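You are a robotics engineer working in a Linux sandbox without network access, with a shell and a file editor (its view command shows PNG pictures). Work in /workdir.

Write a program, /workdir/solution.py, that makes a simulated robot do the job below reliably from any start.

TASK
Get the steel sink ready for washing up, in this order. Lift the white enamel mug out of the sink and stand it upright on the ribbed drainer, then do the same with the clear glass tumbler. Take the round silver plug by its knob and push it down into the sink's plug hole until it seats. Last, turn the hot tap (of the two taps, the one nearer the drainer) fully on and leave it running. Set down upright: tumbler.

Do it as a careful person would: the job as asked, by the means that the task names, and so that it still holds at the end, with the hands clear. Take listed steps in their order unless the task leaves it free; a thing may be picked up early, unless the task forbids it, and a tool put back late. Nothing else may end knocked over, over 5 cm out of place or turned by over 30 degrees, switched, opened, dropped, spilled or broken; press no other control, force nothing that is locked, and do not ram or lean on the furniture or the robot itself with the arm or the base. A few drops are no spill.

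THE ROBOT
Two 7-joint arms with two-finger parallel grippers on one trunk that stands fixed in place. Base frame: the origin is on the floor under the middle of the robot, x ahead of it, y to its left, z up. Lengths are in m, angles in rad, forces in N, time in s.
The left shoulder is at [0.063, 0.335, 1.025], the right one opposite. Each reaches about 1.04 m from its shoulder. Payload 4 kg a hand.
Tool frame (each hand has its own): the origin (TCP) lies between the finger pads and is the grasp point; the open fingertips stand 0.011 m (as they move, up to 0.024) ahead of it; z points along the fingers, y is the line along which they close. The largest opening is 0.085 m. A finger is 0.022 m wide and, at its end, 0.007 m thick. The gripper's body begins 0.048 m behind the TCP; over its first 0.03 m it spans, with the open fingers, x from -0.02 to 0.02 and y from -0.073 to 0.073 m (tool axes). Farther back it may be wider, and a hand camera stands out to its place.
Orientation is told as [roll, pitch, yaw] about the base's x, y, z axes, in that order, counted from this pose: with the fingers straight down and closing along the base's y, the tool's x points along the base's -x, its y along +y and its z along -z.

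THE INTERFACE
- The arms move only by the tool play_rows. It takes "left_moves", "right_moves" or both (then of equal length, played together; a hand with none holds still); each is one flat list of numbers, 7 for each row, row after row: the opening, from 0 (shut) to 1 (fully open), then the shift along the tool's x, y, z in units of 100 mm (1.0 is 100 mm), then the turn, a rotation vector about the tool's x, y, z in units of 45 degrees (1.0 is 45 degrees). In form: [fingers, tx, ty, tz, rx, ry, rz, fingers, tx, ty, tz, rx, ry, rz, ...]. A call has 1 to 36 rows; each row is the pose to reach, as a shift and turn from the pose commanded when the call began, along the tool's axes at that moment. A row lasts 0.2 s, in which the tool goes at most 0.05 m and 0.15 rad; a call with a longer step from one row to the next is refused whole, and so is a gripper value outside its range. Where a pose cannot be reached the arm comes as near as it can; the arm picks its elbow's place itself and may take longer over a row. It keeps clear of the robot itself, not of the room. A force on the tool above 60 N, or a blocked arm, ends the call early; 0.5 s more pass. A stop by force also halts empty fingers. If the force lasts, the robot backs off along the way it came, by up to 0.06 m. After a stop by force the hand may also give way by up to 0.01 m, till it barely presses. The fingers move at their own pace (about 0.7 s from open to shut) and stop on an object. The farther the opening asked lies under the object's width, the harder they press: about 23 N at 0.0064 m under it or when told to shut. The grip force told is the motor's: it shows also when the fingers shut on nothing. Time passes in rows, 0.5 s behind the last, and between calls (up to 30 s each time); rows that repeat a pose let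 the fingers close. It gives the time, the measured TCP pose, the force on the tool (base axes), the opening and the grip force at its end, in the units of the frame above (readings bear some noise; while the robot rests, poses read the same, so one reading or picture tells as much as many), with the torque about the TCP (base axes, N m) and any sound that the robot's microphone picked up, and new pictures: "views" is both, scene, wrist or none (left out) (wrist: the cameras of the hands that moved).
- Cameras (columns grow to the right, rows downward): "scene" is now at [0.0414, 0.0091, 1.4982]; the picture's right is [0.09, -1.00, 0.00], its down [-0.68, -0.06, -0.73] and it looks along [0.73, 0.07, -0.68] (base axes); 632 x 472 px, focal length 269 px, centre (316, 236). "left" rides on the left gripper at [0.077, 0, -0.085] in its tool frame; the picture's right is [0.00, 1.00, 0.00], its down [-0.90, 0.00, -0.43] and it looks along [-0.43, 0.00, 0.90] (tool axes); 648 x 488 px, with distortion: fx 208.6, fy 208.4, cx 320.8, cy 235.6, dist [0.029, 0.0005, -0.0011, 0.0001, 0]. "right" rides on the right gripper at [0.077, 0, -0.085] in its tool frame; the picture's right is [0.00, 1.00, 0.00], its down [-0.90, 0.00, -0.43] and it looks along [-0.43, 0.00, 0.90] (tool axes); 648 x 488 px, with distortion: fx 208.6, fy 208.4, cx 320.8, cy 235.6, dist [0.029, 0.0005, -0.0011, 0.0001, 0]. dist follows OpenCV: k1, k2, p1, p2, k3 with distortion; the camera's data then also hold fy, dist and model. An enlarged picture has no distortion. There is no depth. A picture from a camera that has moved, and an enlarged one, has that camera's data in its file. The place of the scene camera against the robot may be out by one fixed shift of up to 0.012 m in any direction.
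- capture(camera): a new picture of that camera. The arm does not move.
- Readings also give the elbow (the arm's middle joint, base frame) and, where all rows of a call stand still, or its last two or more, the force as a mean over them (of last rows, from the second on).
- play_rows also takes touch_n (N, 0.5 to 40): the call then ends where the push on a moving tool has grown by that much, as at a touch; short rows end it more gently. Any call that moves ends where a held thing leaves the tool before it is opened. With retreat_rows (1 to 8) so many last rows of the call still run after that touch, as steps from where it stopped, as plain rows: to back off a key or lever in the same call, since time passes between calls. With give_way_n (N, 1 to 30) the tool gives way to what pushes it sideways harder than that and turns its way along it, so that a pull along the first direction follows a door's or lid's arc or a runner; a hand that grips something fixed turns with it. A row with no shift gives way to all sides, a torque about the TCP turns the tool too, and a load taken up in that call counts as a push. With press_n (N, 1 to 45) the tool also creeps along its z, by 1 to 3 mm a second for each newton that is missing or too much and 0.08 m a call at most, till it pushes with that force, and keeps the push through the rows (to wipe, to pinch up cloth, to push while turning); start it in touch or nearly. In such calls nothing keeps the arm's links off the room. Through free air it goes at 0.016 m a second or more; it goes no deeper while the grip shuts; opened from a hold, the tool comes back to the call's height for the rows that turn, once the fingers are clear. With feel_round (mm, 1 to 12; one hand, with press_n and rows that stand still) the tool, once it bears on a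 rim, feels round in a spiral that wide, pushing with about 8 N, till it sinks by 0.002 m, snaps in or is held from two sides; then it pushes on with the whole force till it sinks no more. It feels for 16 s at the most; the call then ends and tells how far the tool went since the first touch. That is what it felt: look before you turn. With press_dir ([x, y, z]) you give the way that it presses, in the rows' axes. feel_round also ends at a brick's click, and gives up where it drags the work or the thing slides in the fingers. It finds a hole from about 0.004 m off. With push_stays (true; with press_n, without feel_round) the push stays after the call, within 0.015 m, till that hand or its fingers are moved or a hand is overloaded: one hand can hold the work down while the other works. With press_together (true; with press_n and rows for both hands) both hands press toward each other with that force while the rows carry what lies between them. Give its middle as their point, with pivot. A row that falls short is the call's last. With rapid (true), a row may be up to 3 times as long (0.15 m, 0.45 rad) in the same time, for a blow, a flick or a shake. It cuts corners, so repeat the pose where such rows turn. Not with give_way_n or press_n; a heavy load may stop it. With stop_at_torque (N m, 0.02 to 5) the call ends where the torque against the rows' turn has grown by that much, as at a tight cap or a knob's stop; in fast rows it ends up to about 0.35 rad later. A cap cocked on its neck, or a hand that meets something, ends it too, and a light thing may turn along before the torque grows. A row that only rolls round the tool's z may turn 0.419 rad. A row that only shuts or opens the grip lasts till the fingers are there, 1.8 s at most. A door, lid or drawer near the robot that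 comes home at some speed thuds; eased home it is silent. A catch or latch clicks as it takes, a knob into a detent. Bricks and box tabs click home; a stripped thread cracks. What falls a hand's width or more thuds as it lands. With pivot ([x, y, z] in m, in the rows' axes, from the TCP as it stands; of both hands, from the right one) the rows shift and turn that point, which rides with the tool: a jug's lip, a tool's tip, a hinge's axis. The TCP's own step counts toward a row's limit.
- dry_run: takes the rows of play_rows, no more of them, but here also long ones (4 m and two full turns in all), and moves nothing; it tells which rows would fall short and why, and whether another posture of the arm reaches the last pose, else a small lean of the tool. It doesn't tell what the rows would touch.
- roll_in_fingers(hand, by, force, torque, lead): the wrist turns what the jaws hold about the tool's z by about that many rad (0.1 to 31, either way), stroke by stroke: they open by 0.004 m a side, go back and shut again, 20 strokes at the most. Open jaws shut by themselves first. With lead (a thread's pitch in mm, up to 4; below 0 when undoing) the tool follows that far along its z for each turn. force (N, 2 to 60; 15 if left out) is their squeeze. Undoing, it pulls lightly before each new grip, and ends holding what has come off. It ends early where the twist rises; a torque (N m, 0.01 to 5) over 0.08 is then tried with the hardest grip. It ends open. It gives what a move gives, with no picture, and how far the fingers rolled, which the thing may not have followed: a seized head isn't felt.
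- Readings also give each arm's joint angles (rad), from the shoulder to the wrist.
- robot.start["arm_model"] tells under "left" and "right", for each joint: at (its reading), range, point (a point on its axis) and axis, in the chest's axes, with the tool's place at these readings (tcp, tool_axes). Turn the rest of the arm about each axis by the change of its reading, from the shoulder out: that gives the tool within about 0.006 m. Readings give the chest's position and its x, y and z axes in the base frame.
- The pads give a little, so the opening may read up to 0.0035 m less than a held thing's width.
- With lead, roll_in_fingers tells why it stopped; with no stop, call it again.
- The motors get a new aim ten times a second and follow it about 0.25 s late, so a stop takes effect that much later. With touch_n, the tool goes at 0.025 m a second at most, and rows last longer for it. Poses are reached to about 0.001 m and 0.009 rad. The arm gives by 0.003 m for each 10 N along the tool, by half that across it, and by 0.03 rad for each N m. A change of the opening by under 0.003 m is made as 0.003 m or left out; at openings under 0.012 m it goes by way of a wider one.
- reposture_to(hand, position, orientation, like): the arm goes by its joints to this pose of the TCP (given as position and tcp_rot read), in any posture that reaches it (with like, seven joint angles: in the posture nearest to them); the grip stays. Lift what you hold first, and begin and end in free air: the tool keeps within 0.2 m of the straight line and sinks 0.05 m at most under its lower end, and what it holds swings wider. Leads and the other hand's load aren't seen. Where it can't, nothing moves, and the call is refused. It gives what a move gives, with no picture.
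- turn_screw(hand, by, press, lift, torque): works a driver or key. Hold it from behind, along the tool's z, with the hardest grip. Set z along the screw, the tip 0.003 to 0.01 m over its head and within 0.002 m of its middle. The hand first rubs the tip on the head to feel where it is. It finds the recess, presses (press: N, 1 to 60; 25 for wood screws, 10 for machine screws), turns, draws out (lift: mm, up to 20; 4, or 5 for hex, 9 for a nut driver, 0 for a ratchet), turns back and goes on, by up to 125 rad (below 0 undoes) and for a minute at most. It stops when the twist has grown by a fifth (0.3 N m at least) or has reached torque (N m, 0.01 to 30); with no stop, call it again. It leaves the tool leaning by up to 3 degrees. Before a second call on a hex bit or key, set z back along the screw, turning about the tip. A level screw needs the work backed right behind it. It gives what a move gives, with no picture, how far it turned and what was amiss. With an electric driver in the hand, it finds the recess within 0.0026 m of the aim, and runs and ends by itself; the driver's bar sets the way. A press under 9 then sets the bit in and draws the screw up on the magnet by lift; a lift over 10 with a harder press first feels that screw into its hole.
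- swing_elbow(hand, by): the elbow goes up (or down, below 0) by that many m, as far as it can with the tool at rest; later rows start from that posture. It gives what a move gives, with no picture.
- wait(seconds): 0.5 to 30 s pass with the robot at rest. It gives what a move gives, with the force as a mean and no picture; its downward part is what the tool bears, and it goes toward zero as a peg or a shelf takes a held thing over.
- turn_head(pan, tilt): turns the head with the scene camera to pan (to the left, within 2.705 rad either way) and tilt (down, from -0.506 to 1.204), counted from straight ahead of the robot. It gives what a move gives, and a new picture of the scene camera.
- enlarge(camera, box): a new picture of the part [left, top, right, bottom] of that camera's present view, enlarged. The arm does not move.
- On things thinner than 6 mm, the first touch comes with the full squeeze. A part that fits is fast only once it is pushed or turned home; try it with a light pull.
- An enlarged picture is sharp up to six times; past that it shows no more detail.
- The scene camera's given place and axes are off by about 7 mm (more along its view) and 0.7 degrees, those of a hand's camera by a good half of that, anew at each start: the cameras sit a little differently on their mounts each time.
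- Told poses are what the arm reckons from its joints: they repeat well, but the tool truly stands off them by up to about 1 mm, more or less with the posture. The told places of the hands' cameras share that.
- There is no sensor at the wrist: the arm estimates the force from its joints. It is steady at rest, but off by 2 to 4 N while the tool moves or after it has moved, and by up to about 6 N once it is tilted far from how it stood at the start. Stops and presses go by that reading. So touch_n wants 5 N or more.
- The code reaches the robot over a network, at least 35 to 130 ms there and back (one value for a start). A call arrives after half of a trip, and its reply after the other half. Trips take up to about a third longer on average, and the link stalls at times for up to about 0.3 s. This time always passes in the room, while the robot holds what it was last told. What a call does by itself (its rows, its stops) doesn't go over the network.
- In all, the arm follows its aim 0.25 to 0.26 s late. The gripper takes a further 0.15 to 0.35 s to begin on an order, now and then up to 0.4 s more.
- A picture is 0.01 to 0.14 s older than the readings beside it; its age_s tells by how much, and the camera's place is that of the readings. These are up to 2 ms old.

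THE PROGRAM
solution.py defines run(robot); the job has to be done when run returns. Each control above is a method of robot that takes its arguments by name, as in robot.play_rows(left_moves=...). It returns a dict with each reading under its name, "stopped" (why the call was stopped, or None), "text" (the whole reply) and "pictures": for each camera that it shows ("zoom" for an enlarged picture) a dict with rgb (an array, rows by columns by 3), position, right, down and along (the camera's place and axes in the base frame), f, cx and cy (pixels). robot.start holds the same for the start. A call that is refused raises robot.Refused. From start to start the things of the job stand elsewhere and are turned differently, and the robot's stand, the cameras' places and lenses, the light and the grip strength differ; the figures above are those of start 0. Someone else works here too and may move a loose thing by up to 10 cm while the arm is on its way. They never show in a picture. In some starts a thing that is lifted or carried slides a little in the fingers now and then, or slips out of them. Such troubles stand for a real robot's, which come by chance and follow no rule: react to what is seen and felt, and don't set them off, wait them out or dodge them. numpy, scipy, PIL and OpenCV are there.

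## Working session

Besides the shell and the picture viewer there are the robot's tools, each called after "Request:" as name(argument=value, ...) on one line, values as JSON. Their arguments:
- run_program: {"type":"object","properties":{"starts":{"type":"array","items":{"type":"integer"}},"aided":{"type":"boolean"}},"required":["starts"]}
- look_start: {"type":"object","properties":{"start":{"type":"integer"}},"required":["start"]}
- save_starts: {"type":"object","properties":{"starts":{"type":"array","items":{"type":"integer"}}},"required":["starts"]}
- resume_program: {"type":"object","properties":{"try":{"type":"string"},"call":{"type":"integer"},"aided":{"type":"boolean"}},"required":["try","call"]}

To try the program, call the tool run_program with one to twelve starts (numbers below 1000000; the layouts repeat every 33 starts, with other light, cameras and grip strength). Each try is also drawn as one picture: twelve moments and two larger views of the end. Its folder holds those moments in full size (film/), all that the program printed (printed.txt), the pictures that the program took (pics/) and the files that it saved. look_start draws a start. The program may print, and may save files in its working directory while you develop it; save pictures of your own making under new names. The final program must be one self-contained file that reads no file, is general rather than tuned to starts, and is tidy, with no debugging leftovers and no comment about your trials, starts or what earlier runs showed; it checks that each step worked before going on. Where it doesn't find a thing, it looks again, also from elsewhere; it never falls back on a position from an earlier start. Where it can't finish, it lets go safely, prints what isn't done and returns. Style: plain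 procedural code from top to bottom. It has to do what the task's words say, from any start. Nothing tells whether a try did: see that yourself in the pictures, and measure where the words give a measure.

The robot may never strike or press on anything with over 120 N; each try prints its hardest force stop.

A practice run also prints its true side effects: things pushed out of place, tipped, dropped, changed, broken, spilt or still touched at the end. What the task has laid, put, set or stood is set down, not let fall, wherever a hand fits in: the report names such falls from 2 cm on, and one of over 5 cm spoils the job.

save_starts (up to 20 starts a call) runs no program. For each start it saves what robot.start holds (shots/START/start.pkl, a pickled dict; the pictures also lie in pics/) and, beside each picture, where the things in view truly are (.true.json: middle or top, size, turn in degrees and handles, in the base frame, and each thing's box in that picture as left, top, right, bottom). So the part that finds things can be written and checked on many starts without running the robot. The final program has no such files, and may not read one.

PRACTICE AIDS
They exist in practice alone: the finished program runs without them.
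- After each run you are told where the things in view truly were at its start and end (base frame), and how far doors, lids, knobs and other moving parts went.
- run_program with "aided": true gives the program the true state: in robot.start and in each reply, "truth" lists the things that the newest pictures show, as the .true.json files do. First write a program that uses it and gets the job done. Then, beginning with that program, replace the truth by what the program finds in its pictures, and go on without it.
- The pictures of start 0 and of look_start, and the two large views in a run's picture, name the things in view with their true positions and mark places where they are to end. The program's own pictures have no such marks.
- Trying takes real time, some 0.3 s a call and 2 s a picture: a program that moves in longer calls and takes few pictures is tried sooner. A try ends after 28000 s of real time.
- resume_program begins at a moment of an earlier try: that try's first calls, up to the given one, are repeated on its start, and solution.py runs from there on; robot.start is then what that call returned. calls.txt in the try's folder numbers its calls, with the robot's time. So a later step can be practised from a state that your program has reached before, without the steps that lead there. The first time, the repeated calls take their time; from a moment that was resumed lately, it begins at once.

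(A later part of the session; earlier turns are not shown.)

Request:
run_program(starts=[423,424,425,426,428,429,430,431,432,436,441,460])

```text
start 423: the program ran to its end; ended at 439 s after 223 calls; force stops 0; side effects: none; picture: runs/053_start423/film.png
truly, at the start (base frame, m): enamel mug middle [0.797, -0.369, 0.657], turned -104.0 degrees; catering sink drainer top [0.725, 0.295, 0.895], turned -90.0 degrees; tumbler middle [0.621, -0.474, 0.663], turned -122.0 degrees; plug middle [0.628, 0.131, 0.908], turned 173.0 degrees; catering sink plug hole top [0.73, -0.278, 0.617], turned -90.0 degrees; hot tap head middle [0.99, -0.188, 1.073], turned to 0.0 degrees (shut 0.0, open 85.0)
truly, at the end (base frame, m): enamel mug middle [0.567, 0.284, 0.935], turned -44.0 degrees; catering sink drainer top [0.725, 0.295, 0.895], turned -90.0 degrees; tumbler middle [0.681, 0.451, 0.941], turned -82.0 degrees; plug middle [0.729, -0.277, 0.63], turned 134.0 degrees; catering sink plug hole top [0.73, -0.278, 0.617], turned -90.0 degrees; hot tap head middle [0.99, -0.188, 1.073], turned to 85.0 degrees (shut 0.0, open 85.0)
truly, parts that move: hot tap head turns from 0 (shut) to 85 (open) degrees: 0 at the start, 0 to 85 on the way, 85 at the end; cold tap head turns from 0 (shut) to 85 (open) degrees: 0 at the start, 0 to 0 on the way, 0 at the end
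Done: find the sink
Trouble: the mug is no longer where it was.
Done: stand the mug on the drainer
Done: stand the tumbler on the drainer
Done: seat the plug
Done: see that mug and tumbler still stand on the drainer
Done: turn the hot tap fully on

start 424: the program ran to its end; ended at 360 s after 180 calls; force stops 0; side effects: none; picture: runs/053_start424/film.png
truly, at the start (base frame, m): enamel mug middle [0.663, -0.048, 0.657], turned 25.0 degrees; catering sink drainer top [0.725, 0.345, 0.895], turned -90.0 degrees; tumbler middle [0.648, -0.446, 0.663], turned -10.0 degrees; plug middle [0.68, 0.286, 0.908], turned 65.0 degrees; catering sink plug hole top [0.73, -0.228, 0.617], turned -90.0 degrees; hot tap head middle [0.99, -0.138, 1.073], turned to 0.0 degrees (shut 0.0, open 85.0)
truly, at the end (base frame, m): enamel mug middle [0.609, 0.473, 0.935], turned 74.0 degrees; catering sink drainer top [0.725, 0.345, 0.895], turned -90.0 degrees; tumbler middle [0.562, 0.185, 0.941], turned 65.0 degrees; plug middle [0.73, -0.227, 0.63], turned 16.0 degrees; catering sink plug hole top [0.73, -0.228, 0.617], turned -90.0 degrees; hot tap head middle [0.99, -0.138, 1.073], turned to 85.0 degrees (shut 0.0, open 85.0)
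truly, parts that move: hot tap head turns from 0 (shut) to 85 (open) degrees: 0 at the start, 0 to 85 on the way, 85 at the end; cold tap head turns from 0 (shut) to 85 (open) degrees: 0 at the start, 0 to 0 on the way, 0 at the end
Done: find the sink
Done: stand the mug on the drainer
Done: stand the tumbler on the drainer
Done: seat the plug
Done: see that mug and tumbler still stand on the drainer
Done: turn the hot tap fully on

start 425: the program ran to its end; ended at 425 s after 215 calls; force stops 0; side effects: none; picture: runs/053_start425/film.png
truly, at the start (base frame, m): enamel mug middle [0.522, -0.13, 0.657], turned 76.0 degrees; catering sink drainer top [0.725, 0.345, 0.895], turned -90.0 degrees; tumbler middle [0.678, -0.261, 0.663], turned 23.0 degrees; plug middle [0.681, 0.181, 0.908], turned 139.0 degrees; catering sink plug hole top [0.73, -0.228, 0.617], turned -90.0 degrees; hot tap head middle [0.99, -0.138, 1.073], turned to 0.0 degrees (shut 0.0, open 85.0)
truly, at the end (base frame, m): enamel mug middle [0.627, 0.386, 0.935], turned 178.0 degrees; catering sink drainer top [0.725, 0.345, 0.895], turned -90.0 degrees; tumbler middle [0.842, 0.308, 0.941], turned 57.0 degrees; plug middle [0.73, -0.226, 0.63], turned -16.0 degrees; catering sink plug hole top [0.73, -0.228, 0.617], turned -90.0 degrees; hot tap head middle [0.99, -0.138, 1.073], turned to 85.0 degrees (shut 0.0, open 85.0)
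truly, parts that move: hot tap head turns from 0 (shut) to 85 (open) degrees: 0 at the start, 0 to 85 on the way, 85 at the end; cold tap head turns from 0 (shut) to 85 (open) degrees: 0 at the start, 0 to 0 on the way, 0 at the end
Done: find the sink
Done: stand the mug on the drainer
Done: stand the tumbler on the drainer
Trouble: stopped in row 7 (right hand): the held thing left the tool; the commanded pose is now the measured one.
Trouble: stopped in row 5 (right hand): the held thing left the tool; the commanded pose is now the measured one.
Done: seat the plug
Done: see that mug and tumbler still stand on the drainer
Done: turn the hot tap fully on

start 426: the program ran to its end; ended at 382 s after 199 calls; force stops 0; side effects: none; picture: runs/053_start426/film.png
truly, at the start (base frame, m): enamel mug middle [0.545, -0.116, 0.657], turned 3.0 degrees; catering sink drainer top [0.725, 0.345, 0.895], turned -90.0 degrees; tumbler middle [0.695, -0.341, 0.663], turned -47.0 degrees; plug middle [0.799, 0.22, 0.908], turned 167.0 degrees; catering sink plug hole top [0.73, -0.228, 0.617], turned -90.0 degrees; hot tap head middle [0.99, -0.138, 1.073], turned to 0.0 degrees (shut 0.0, open 85.0)
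truly, at the end (base frame, m): enamel mug middle [0.658, 0.354, 0.935], turned 34.0 degrees; catering sink drainer top [0.725, 0.345, 0.895], turned -90.0 degrees; tumbler middle [0.571, 0.184, 0.941], turned -39.0 degrees; plug middle [0.73, -0.228, 0.63], turned -180.0 degrees; catering sink plug hole top [0.73, -0.228, 0.617], turned -90.0 degrees; hot tap head middle [0.99, -0.138, 1.073], turned to 85.0 degrees (shut 0.0, open 85.0)
truly, parts that move: hot tap head turns from 0 (shut) to 85 (open) degrees: 0 at the start, 0 to 85 on the way, 85 at the end; cold tap head turns from 0 (shut) to 85 (open) degrees: 0 at the start, 0 to 0 on the way, 0 at the end
Done: find the sink
Done: stand the mug on the drainer
Done: stand the tumbler on the drainer
Trouble: stopped in row 5 (left hand): the held thing left the tool; the commanded pose is now the measured one.
Done: seat the plug
Done: see that mug and tumbler still stand on the drainer
Done: turn the hot tap fully on

start 428: the program ran to its end; ended at 377 s after 193 calls; force stops 0; side effects: none; picture: runs/053_start428/film.png
truly, at the start (base frame, m): enamel mug middle [0.638, -0.092, 0.657], turned -114.0 degrees; catering sink drainer top [0.725, 0.345, 0.895], turned -90.0 degrees; tumbler middle [0.86, -0.389, 0.663], turned -29.0 degrees; plug middle [0.776, 0.21, 0.908], turned 163.0 degrees; catering sink plug hole top [0.73, -0.228, 0.617], turned -90.0 degrees; hot tap head middle [0.99, -0.138, 1.073], turned to 0.0 degrees (shut 0.0, open 85.0)
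truly, at the end (base frame, m): enamel mug middle [0.637, 0.331, 0.935], turned -92.0 degrees; tumbler middle [0.561, 0.178, 0.941], turned 27.0 degrees; plug middle [0.73, -0.228, 0.63], turned 154.0 degrees; catering sink plug hole top [0.73, -0.228, 0.617], turned -90.0 degrees; hot tap head middle [0.99, -0.138, 1.073], turned to 85.0 degrees (shut 0.0, open 85.0)
truly, parts that move: hot tap head turns from 0 (shut) to 85 (open) degrees: 0 at the start, 0 to 85 on the way, 85 at the end; cold tap head turns from 0 (shut) to 85 (open) degrees: 0 at the start, 0 to 0 on the way, 0 at the end
Done: find the sink
Done: stand the mug on the drainer
Done: stand the tumbler on the drainer
Done: seat the plug
Done: see that mug and tumbler still stand on the drainer
Done: turn the hot tap fully on

start 429: the program ran to its end; ended at 404 s after 207 calls; force stops 0; side effects: none; picture: runs/053_start429/film.png
truly, at the start (base frame, m): enamel mug middle [0.789, -0.281, 0.657], turned -101.0 degrees; catering sink drainer top [0.725, 0.345, 0.895], turned -90.0 degrees; tumbler middle [0.586, -0.375, 0.663], turned -20.0 degrees; plug middle [0.668, 0.269, 0.908], turned -82.0 degrees; catering sink plug hole top [0.73, -0.228, 0.617], turned -90.0 degrees; hot tap head middle [0.99, -0.138, 1.073], turned to 0.0 degrees (shut 0.0, open 85.0)
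truly, at the end (base frame, m): enamel mug middle [0.656, 0.468, 0.935], turned 44.0 degrees; catering sink drainer top [0.725, 0.345, 0.895], turned -90.0 degrees; tumbler middle [0.562, 0.182, 0.941], turned 89.0 degrees; plug middle [0.728, -0.229, 0.63], turned -122.0 degrees; catering sink plug hole top [0.73, -0.228, 0.617], turned -90.0 degrees; hot tap head middle [0.99, -0.138, 1.073], turned to 85.0 degrees (shut 0.0, open 85.0)
truly, parts that move: hot tap head turns from 0 (shut) to 85 (open) degrees: 0 at the start, 0 to 85 on the way, 85 at the end; cold tap head turns from 0 (shut) to 85 (open) degrees: 0 at the start, 0 to 0 on the way, 0 at the end
Done: find the sink
Done: stand the mug on the drainer
Done: stand the tumbler on the drainer
Done: seat the plug
Done: see that mug and tumbler still stand on the drainer
Done: turn the hot tap fully on

start 430: the program ran to its end; ended at 345 s after 171 calls; force stops 0; side effects: none; picture: runs/053_start430/film.png
truly, at the start (base frame, m): enamel mug middle [0.843, -0.109, 0.657], turned -120.0 degrees; catering sink drainer top [0.725, 0.345, 0.895], turned -90.0 degrees; tumbler middle [0.671, -0.107, 0.663], turned 177.0 degrees; plug middle [0.536, 0.131, 0.908], turned 58.0 degrees; catering sink plug hole top [0.73, -0.228, 0.617], turned -90.0 degrees; hot tap head middle [0.99, -0.138, 1.073], turned to 0.0 degrees (shut 0.0, open 85.0)
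truly, at the end (base frame, m): enamel mug middle [0.713, 0.173, 0.935], turned -83.0 degrees; catering sink drainer top [0.725, 0.345, 0.895], turned -90.0 degrees; tumbler middle [0.598, 0.346, 0.941], turned -174.0 degrees; plug middle [0.729, -0.227, 0.63], turned 38.0 degrees; catering sink plug hole top [0.73, -0.228, 0.617], turned -90.0 degrees; hot tap head middle [0.99, -0.138, 1.073], turned to 85.0 degrees (shut 0.0, open 85.0)
truly, parts that move: hot tap head turns from 0 (shut) to 85 (open) degrees: 0 at the start, 0 to 85 on the way, 85 at the end; cold tap head turns from 0 (shut) to 85 (open) degrees: 0 at the start, 0 to 0 on the way, 0 at the end
Done: find the sink
Done: stand the mug on the drainer
Done: stand the tumbler on the drainer
Done: seat the plug
Done: see that mug and tumbler still stand on the drainer
Done: turn the hot tap fully on

start 431: the program ran to its end; ended at 538 s after 264 calls; force stops 0; side effects: none; picture: runs/053_start431/film.png
truly, at the start (base frame, m): enamel mug middle [0.81, 0.035, 0.657], turned 83.0 degrees; catering sink drainer top [0.725, 0.395, 0.895], turned -90.0 degrees; tumbler middle [0.543, -0.389, 0.663], turned 2.0 degrees; plug middle [0.567, 0.306, 0.908], turned -36.0 degrees; catering sink plug hole top [0.73, -0.178, 0.617], turned -90.0 degrees; hot tap head middle [0.99, -0.088, 1.073], turned to 0.0 degrees (shut 0.0, open 85.0)
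truly, at the end (base frame, m): enamel mug middle [0.664, 0.474, 0.935], turned 158.0 degrees; catering sink drainer top [0.725, 0.395, 0.895], turned -90.0 degrees; tumbler middle [0.765, 0.277, 0.941], turned 82.0 degrees; plug middle [0.73, -0.178, 0.63], turned -62.0 degrees; catering sink plug hole top [0.73, -0.178, 0.617], turned -90.0 degrees; hot tap head middle [0.99, -0.088, 1.073], turned to 85.0 degrees (shut 0.0, open 85.0)
truly, parts that move: hot tap head turns from 0 (shut) to 85 (open) degrees: 0 at the start, 0 to 85 on the way, 85 at the end; cold tap head turns from 0 (shut) to 85 (open) degrees: 0 at the start, 0 to 0 on the way, 0 at the end
Done: find the sink
Trouble: the mug is no longer where it was.
Trouble: the mug has slid far down in the fingers.
Done: stand the mug on the drainer
Done: stand the tumbler on the drainer
Done: seat the plug
Done: see that mug and tumbler still stand on the drainer
Done: turn the hot tap fully on

start 432: the program ran to its end; ended at 371 s after 188 calls; force stops 0; side effects: none; picture: runs/053_start432/film.png
truly, at the start (base frame, m): enamel mug middle [0.797, -0.01, 0.657], turned 140.0 degrees; catering sink drainer top [0.725, 0.445, 0.895], turned -90.0 degrees; tumbler middle [0.862, -0.363, 0.663], turned 53.0 degrees; plug middle [0.72, 0.374, 0.908], turned -137.0 degrees; catering sink plug hole top [0.73, -0.128, 0.617], turned -90.0 degrees; hot tap head middle [0.99, -0.038, 1.073], turned to 0.0 degrees (shut 0.0, open 85.0)
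truly, at the end (base frame, m): enamel mug middle [0.587, 0.554, 0.935], turned -160.0 degrees; catering sink drainer top [0.725, 0.445, 0.895], turned -90.0 degrees; tumbler middle [0.553, 0.289, 0.941], turned 148.0 degrees; plug middle [0.73, -0.128, 0.63], turned -179.0 degrees; catering sink plug hole top [0.73, -0.128, 0.617], turned -90.0 degrees; hot tap head middle [0.99, -0.038, 1.073], turned to 85.0 degrees (shut 0.0, open 85.0)
truly, parts that move: hot tap head turns from 0 (shut) to 85 (open) degrees: 0 at the start, 0 to 85 on the way, 85 at the end; cold tap head turns from 0 (shut) to 85 (open) degrees: 0 at the start, 0 to 0 on the way, 0 at the end
Done: find the sink
Trouble: the mug is no longer where it was.
Done: stand the mug on the drainer
Done: stand the tumbler on the drainer
Done: seat the plug
Done: see that mug and tumbler still stand on the drainer
Done: turn the hot tap fully on

start 436: the program ran to its end; ended at 361 s after 180 calls; force stops 0; side effects: none; picture: runs/053_start436/film.png
truly, at the start (base frame, m): enamel mug middle [0.659, 0.002, 0.657], turned -96.0 degrees; catering sink drainer top [0.725, 0.445, 0.895], turned -90.0 degrees; tumbler middle [0.835, -0.172, 0.663], turned 1.0 degrees; plug middle [0.635, 0.264, 0.908], turned 146.0 degrees; catering sink plug hole top [0.73, -0.128, 0.617], turned -90.0 degrees; hot tap head middle [0.99, -0.038, 1.073], turned to 0.0 degrees (shut 0.0, open 85.0)
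truly, at the end (base frame, m): enamel mug middle [0.607, 0.475, 0.935], turned -57.0 degrees; catering sink drainer top [0.725, 0.445, 0.895], turned -90.0 degrees; tumbler middle [0.76, 0.4, 0.941], turned 29.0 degrees; plug middle [0.729, -0.128, 0.63], turned 116.0 degrees; catering sink plug hole top [0.73, -0.128, 0.617], turned -90.0 degrees; hot tap head middle [0.99, -0.038, 1.073], turned to 85.0 degrees (shut 0.0, open 85.0)
truly, parts that move: hot tap head turns from 0 (shut) to 85 (open) degrees: 0 at the start, 0 to 85 on the way, 85 at the end; cold tap head turns from 0 (shut) to 85 (open) degrees: 0 at the start, 0 to 0 on the way, 0 at the end
Done: find the sink
Done: stand the mug on the drainer
Done: stand the tumbler on the drainer
Done: seat the plug
Done: see that mug and tumbler still stand on the drainer
Done: turn the hot tap fully on

start 441: the program ran to its end; ended at 291 s after 158 calls; force stops 0; side effects: none; picture: runs/053_start441/film.png
truly, at the start (base frame, m): enamel mug middle [0.686, 0.534, 0.657], turned -42.0 degrees; catering sink drainer top [0.339, 0.757, 0.895], turned -45.0 degrees; tumbler middle [0.595, 0.382, 0.663], turned -94.0 degrees; plug middle [0.267, 0.542, 0.908], turned -98.0 degrees; catering sink plug hole top [0.748, 0.355, 0.617], turned -45.0 degrees; hot tap head middle [0.868, 0.603, 1.073], turned to 0.0 degrees (shut 0.0, open 85.0)
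truly, at the end (base frame, m): enamel mug middle [0.514, 0.761, 0.935], turned 69.0 degrees; catering sink drainer top [0.339, 0.757, 0.895], turned -45.0 degrees; tumbler middle [0.308, 0.781, 0.941], turned -43.0 degrees; plug middle [0.748, 0.356, 0.63], turned -70.0 degrees; catering sink plug hole top [0.748, 0.355, 0.617], turned -45.0 degrees; hot tap head middle [0.868, 0.603, 1.073], turned to 85.0 degrees (shut 0.0, open 85.0)
truly, parts that move: hot tap head turns from 0 (shut) to 85 (open) degrees: 0 at the start, 0 to 85 on the way, 85 at the end; cold tap head turns from 0 (shut) to 85 (open) degrees: 0 at the start, 0 to 0 on the way, 0 at the end
Done: find the sink
Trouble: the mug is no longer where it was.
Done: stand the mug on the drainer
Done: stand the tumbler on the drainer
Trouble: stopped in row 7 (left hand): the held thing left the tool; the commanded pose is now the measured one.
Done: seat the plug
Done: see that mug and tumbler still stand on the drainer
Done: turn the hot tap fully on

start 460: the program ran to its end; ended at 338 s after 195 calls; force stops 0; side effects: none; picture: runs/053_start460/film.png
truly, at the start (base frame, m): enamel mug middle [0.611, -0.462, 0.657], turned 42.0 degrees; catering sink drainer top [0.969, -0.127, 0.895], turned -135.0 degrees; tumbler middle [0.298, -0.555, 0.663], turned 96.0 degrees; plug middle [0.875, -0.054, 0.908], turned -80.0 degrees; catering sink plug hole top [0.568, -0.535, 0.617], turned -135.0 degrees; hot tap head middle [0.815, -0.656, 1.073], turned to 0.0 degrees (shut 0.0, open 85.0)
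truly, at the end (base frame, m): enamel mug middle [0.851, -0.235, 0.935], turned 66.0 degrees; catering sink drainer top [0.969, -0.127, 0.895], turned -135.0 degrees; tumbler middle [0.735, -0.125, 0.941], turned 153.0 degrees; plug middle [0.567, -0.535, 0.63], turned -70.0 degrees; catering sink plug hole top [0.568, -0.535, 0.617], turned -135.0 degrees; hot tap head middle [0.815, -0.656, 1.073], turned to 85.0 degrees (shut 0.0, open 85.0)
truly, parts that move: hot tap head turns from 0 (shut) to 85 (open) degrees: 0 at the start, 0 to 85 on the way, 85 at the end; cold tap head turns from 0 (shut) to 85 (open) degrees: 0 at the start, 0 to 0 on the way, 0 at the end
Done: find the sink
Done: stand the mug on the drainer
Trouble: the tumbler is no longer where it was.
Done: stand the tumbler on the drainer
Done: seat the plug
Done: see that mug and tumbler still stand on the drainer
Done: turn the hot tap fully on
```

View /workdir/runs/053_start441/film.png

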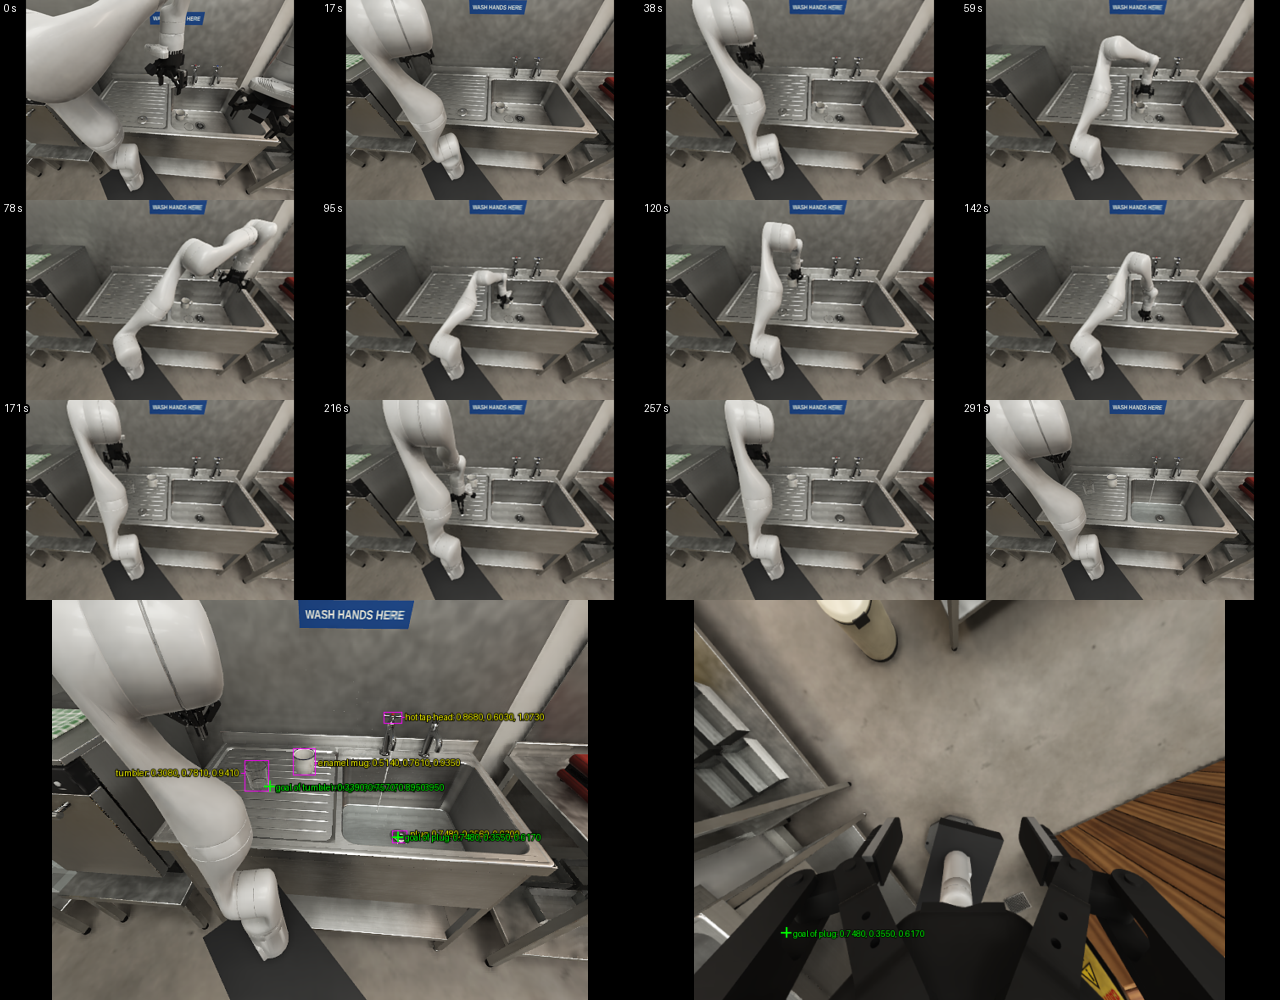

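```bash
cd /workdir; md5sum solution.py runs/052_start411/solution.py runs/053_start460/solution.py; echo "slip-outs: $(grep -l 'left the tool\|slipped out' runs/05[23]_*/printed.txt | wc -l)"; echo "slid: $(grep -l 'slid far' runs/05[23]_*/printed.txt | wc -l)"; echo "moved: $(grep -l 'no longer where' runs/05[23]_*/printed.txt | wc -l)"; echo "not done / contact: $(grep -l 'Not done\|met something\|blocked' runs/05[23]_*/printed.txt | wc -l)"
```

```text
ea098c8af2442e6e01a8465a998f1294  solution.py
ea098c8af2442e6e01a8465a998f1294  runs/052_start411/solution.py
ea098c8af2442e6e01a8465a998f1294  runs/053_start460/solution.py
slip-outs: 8
slid: 1
moved: 7
not done / contact: 0
```

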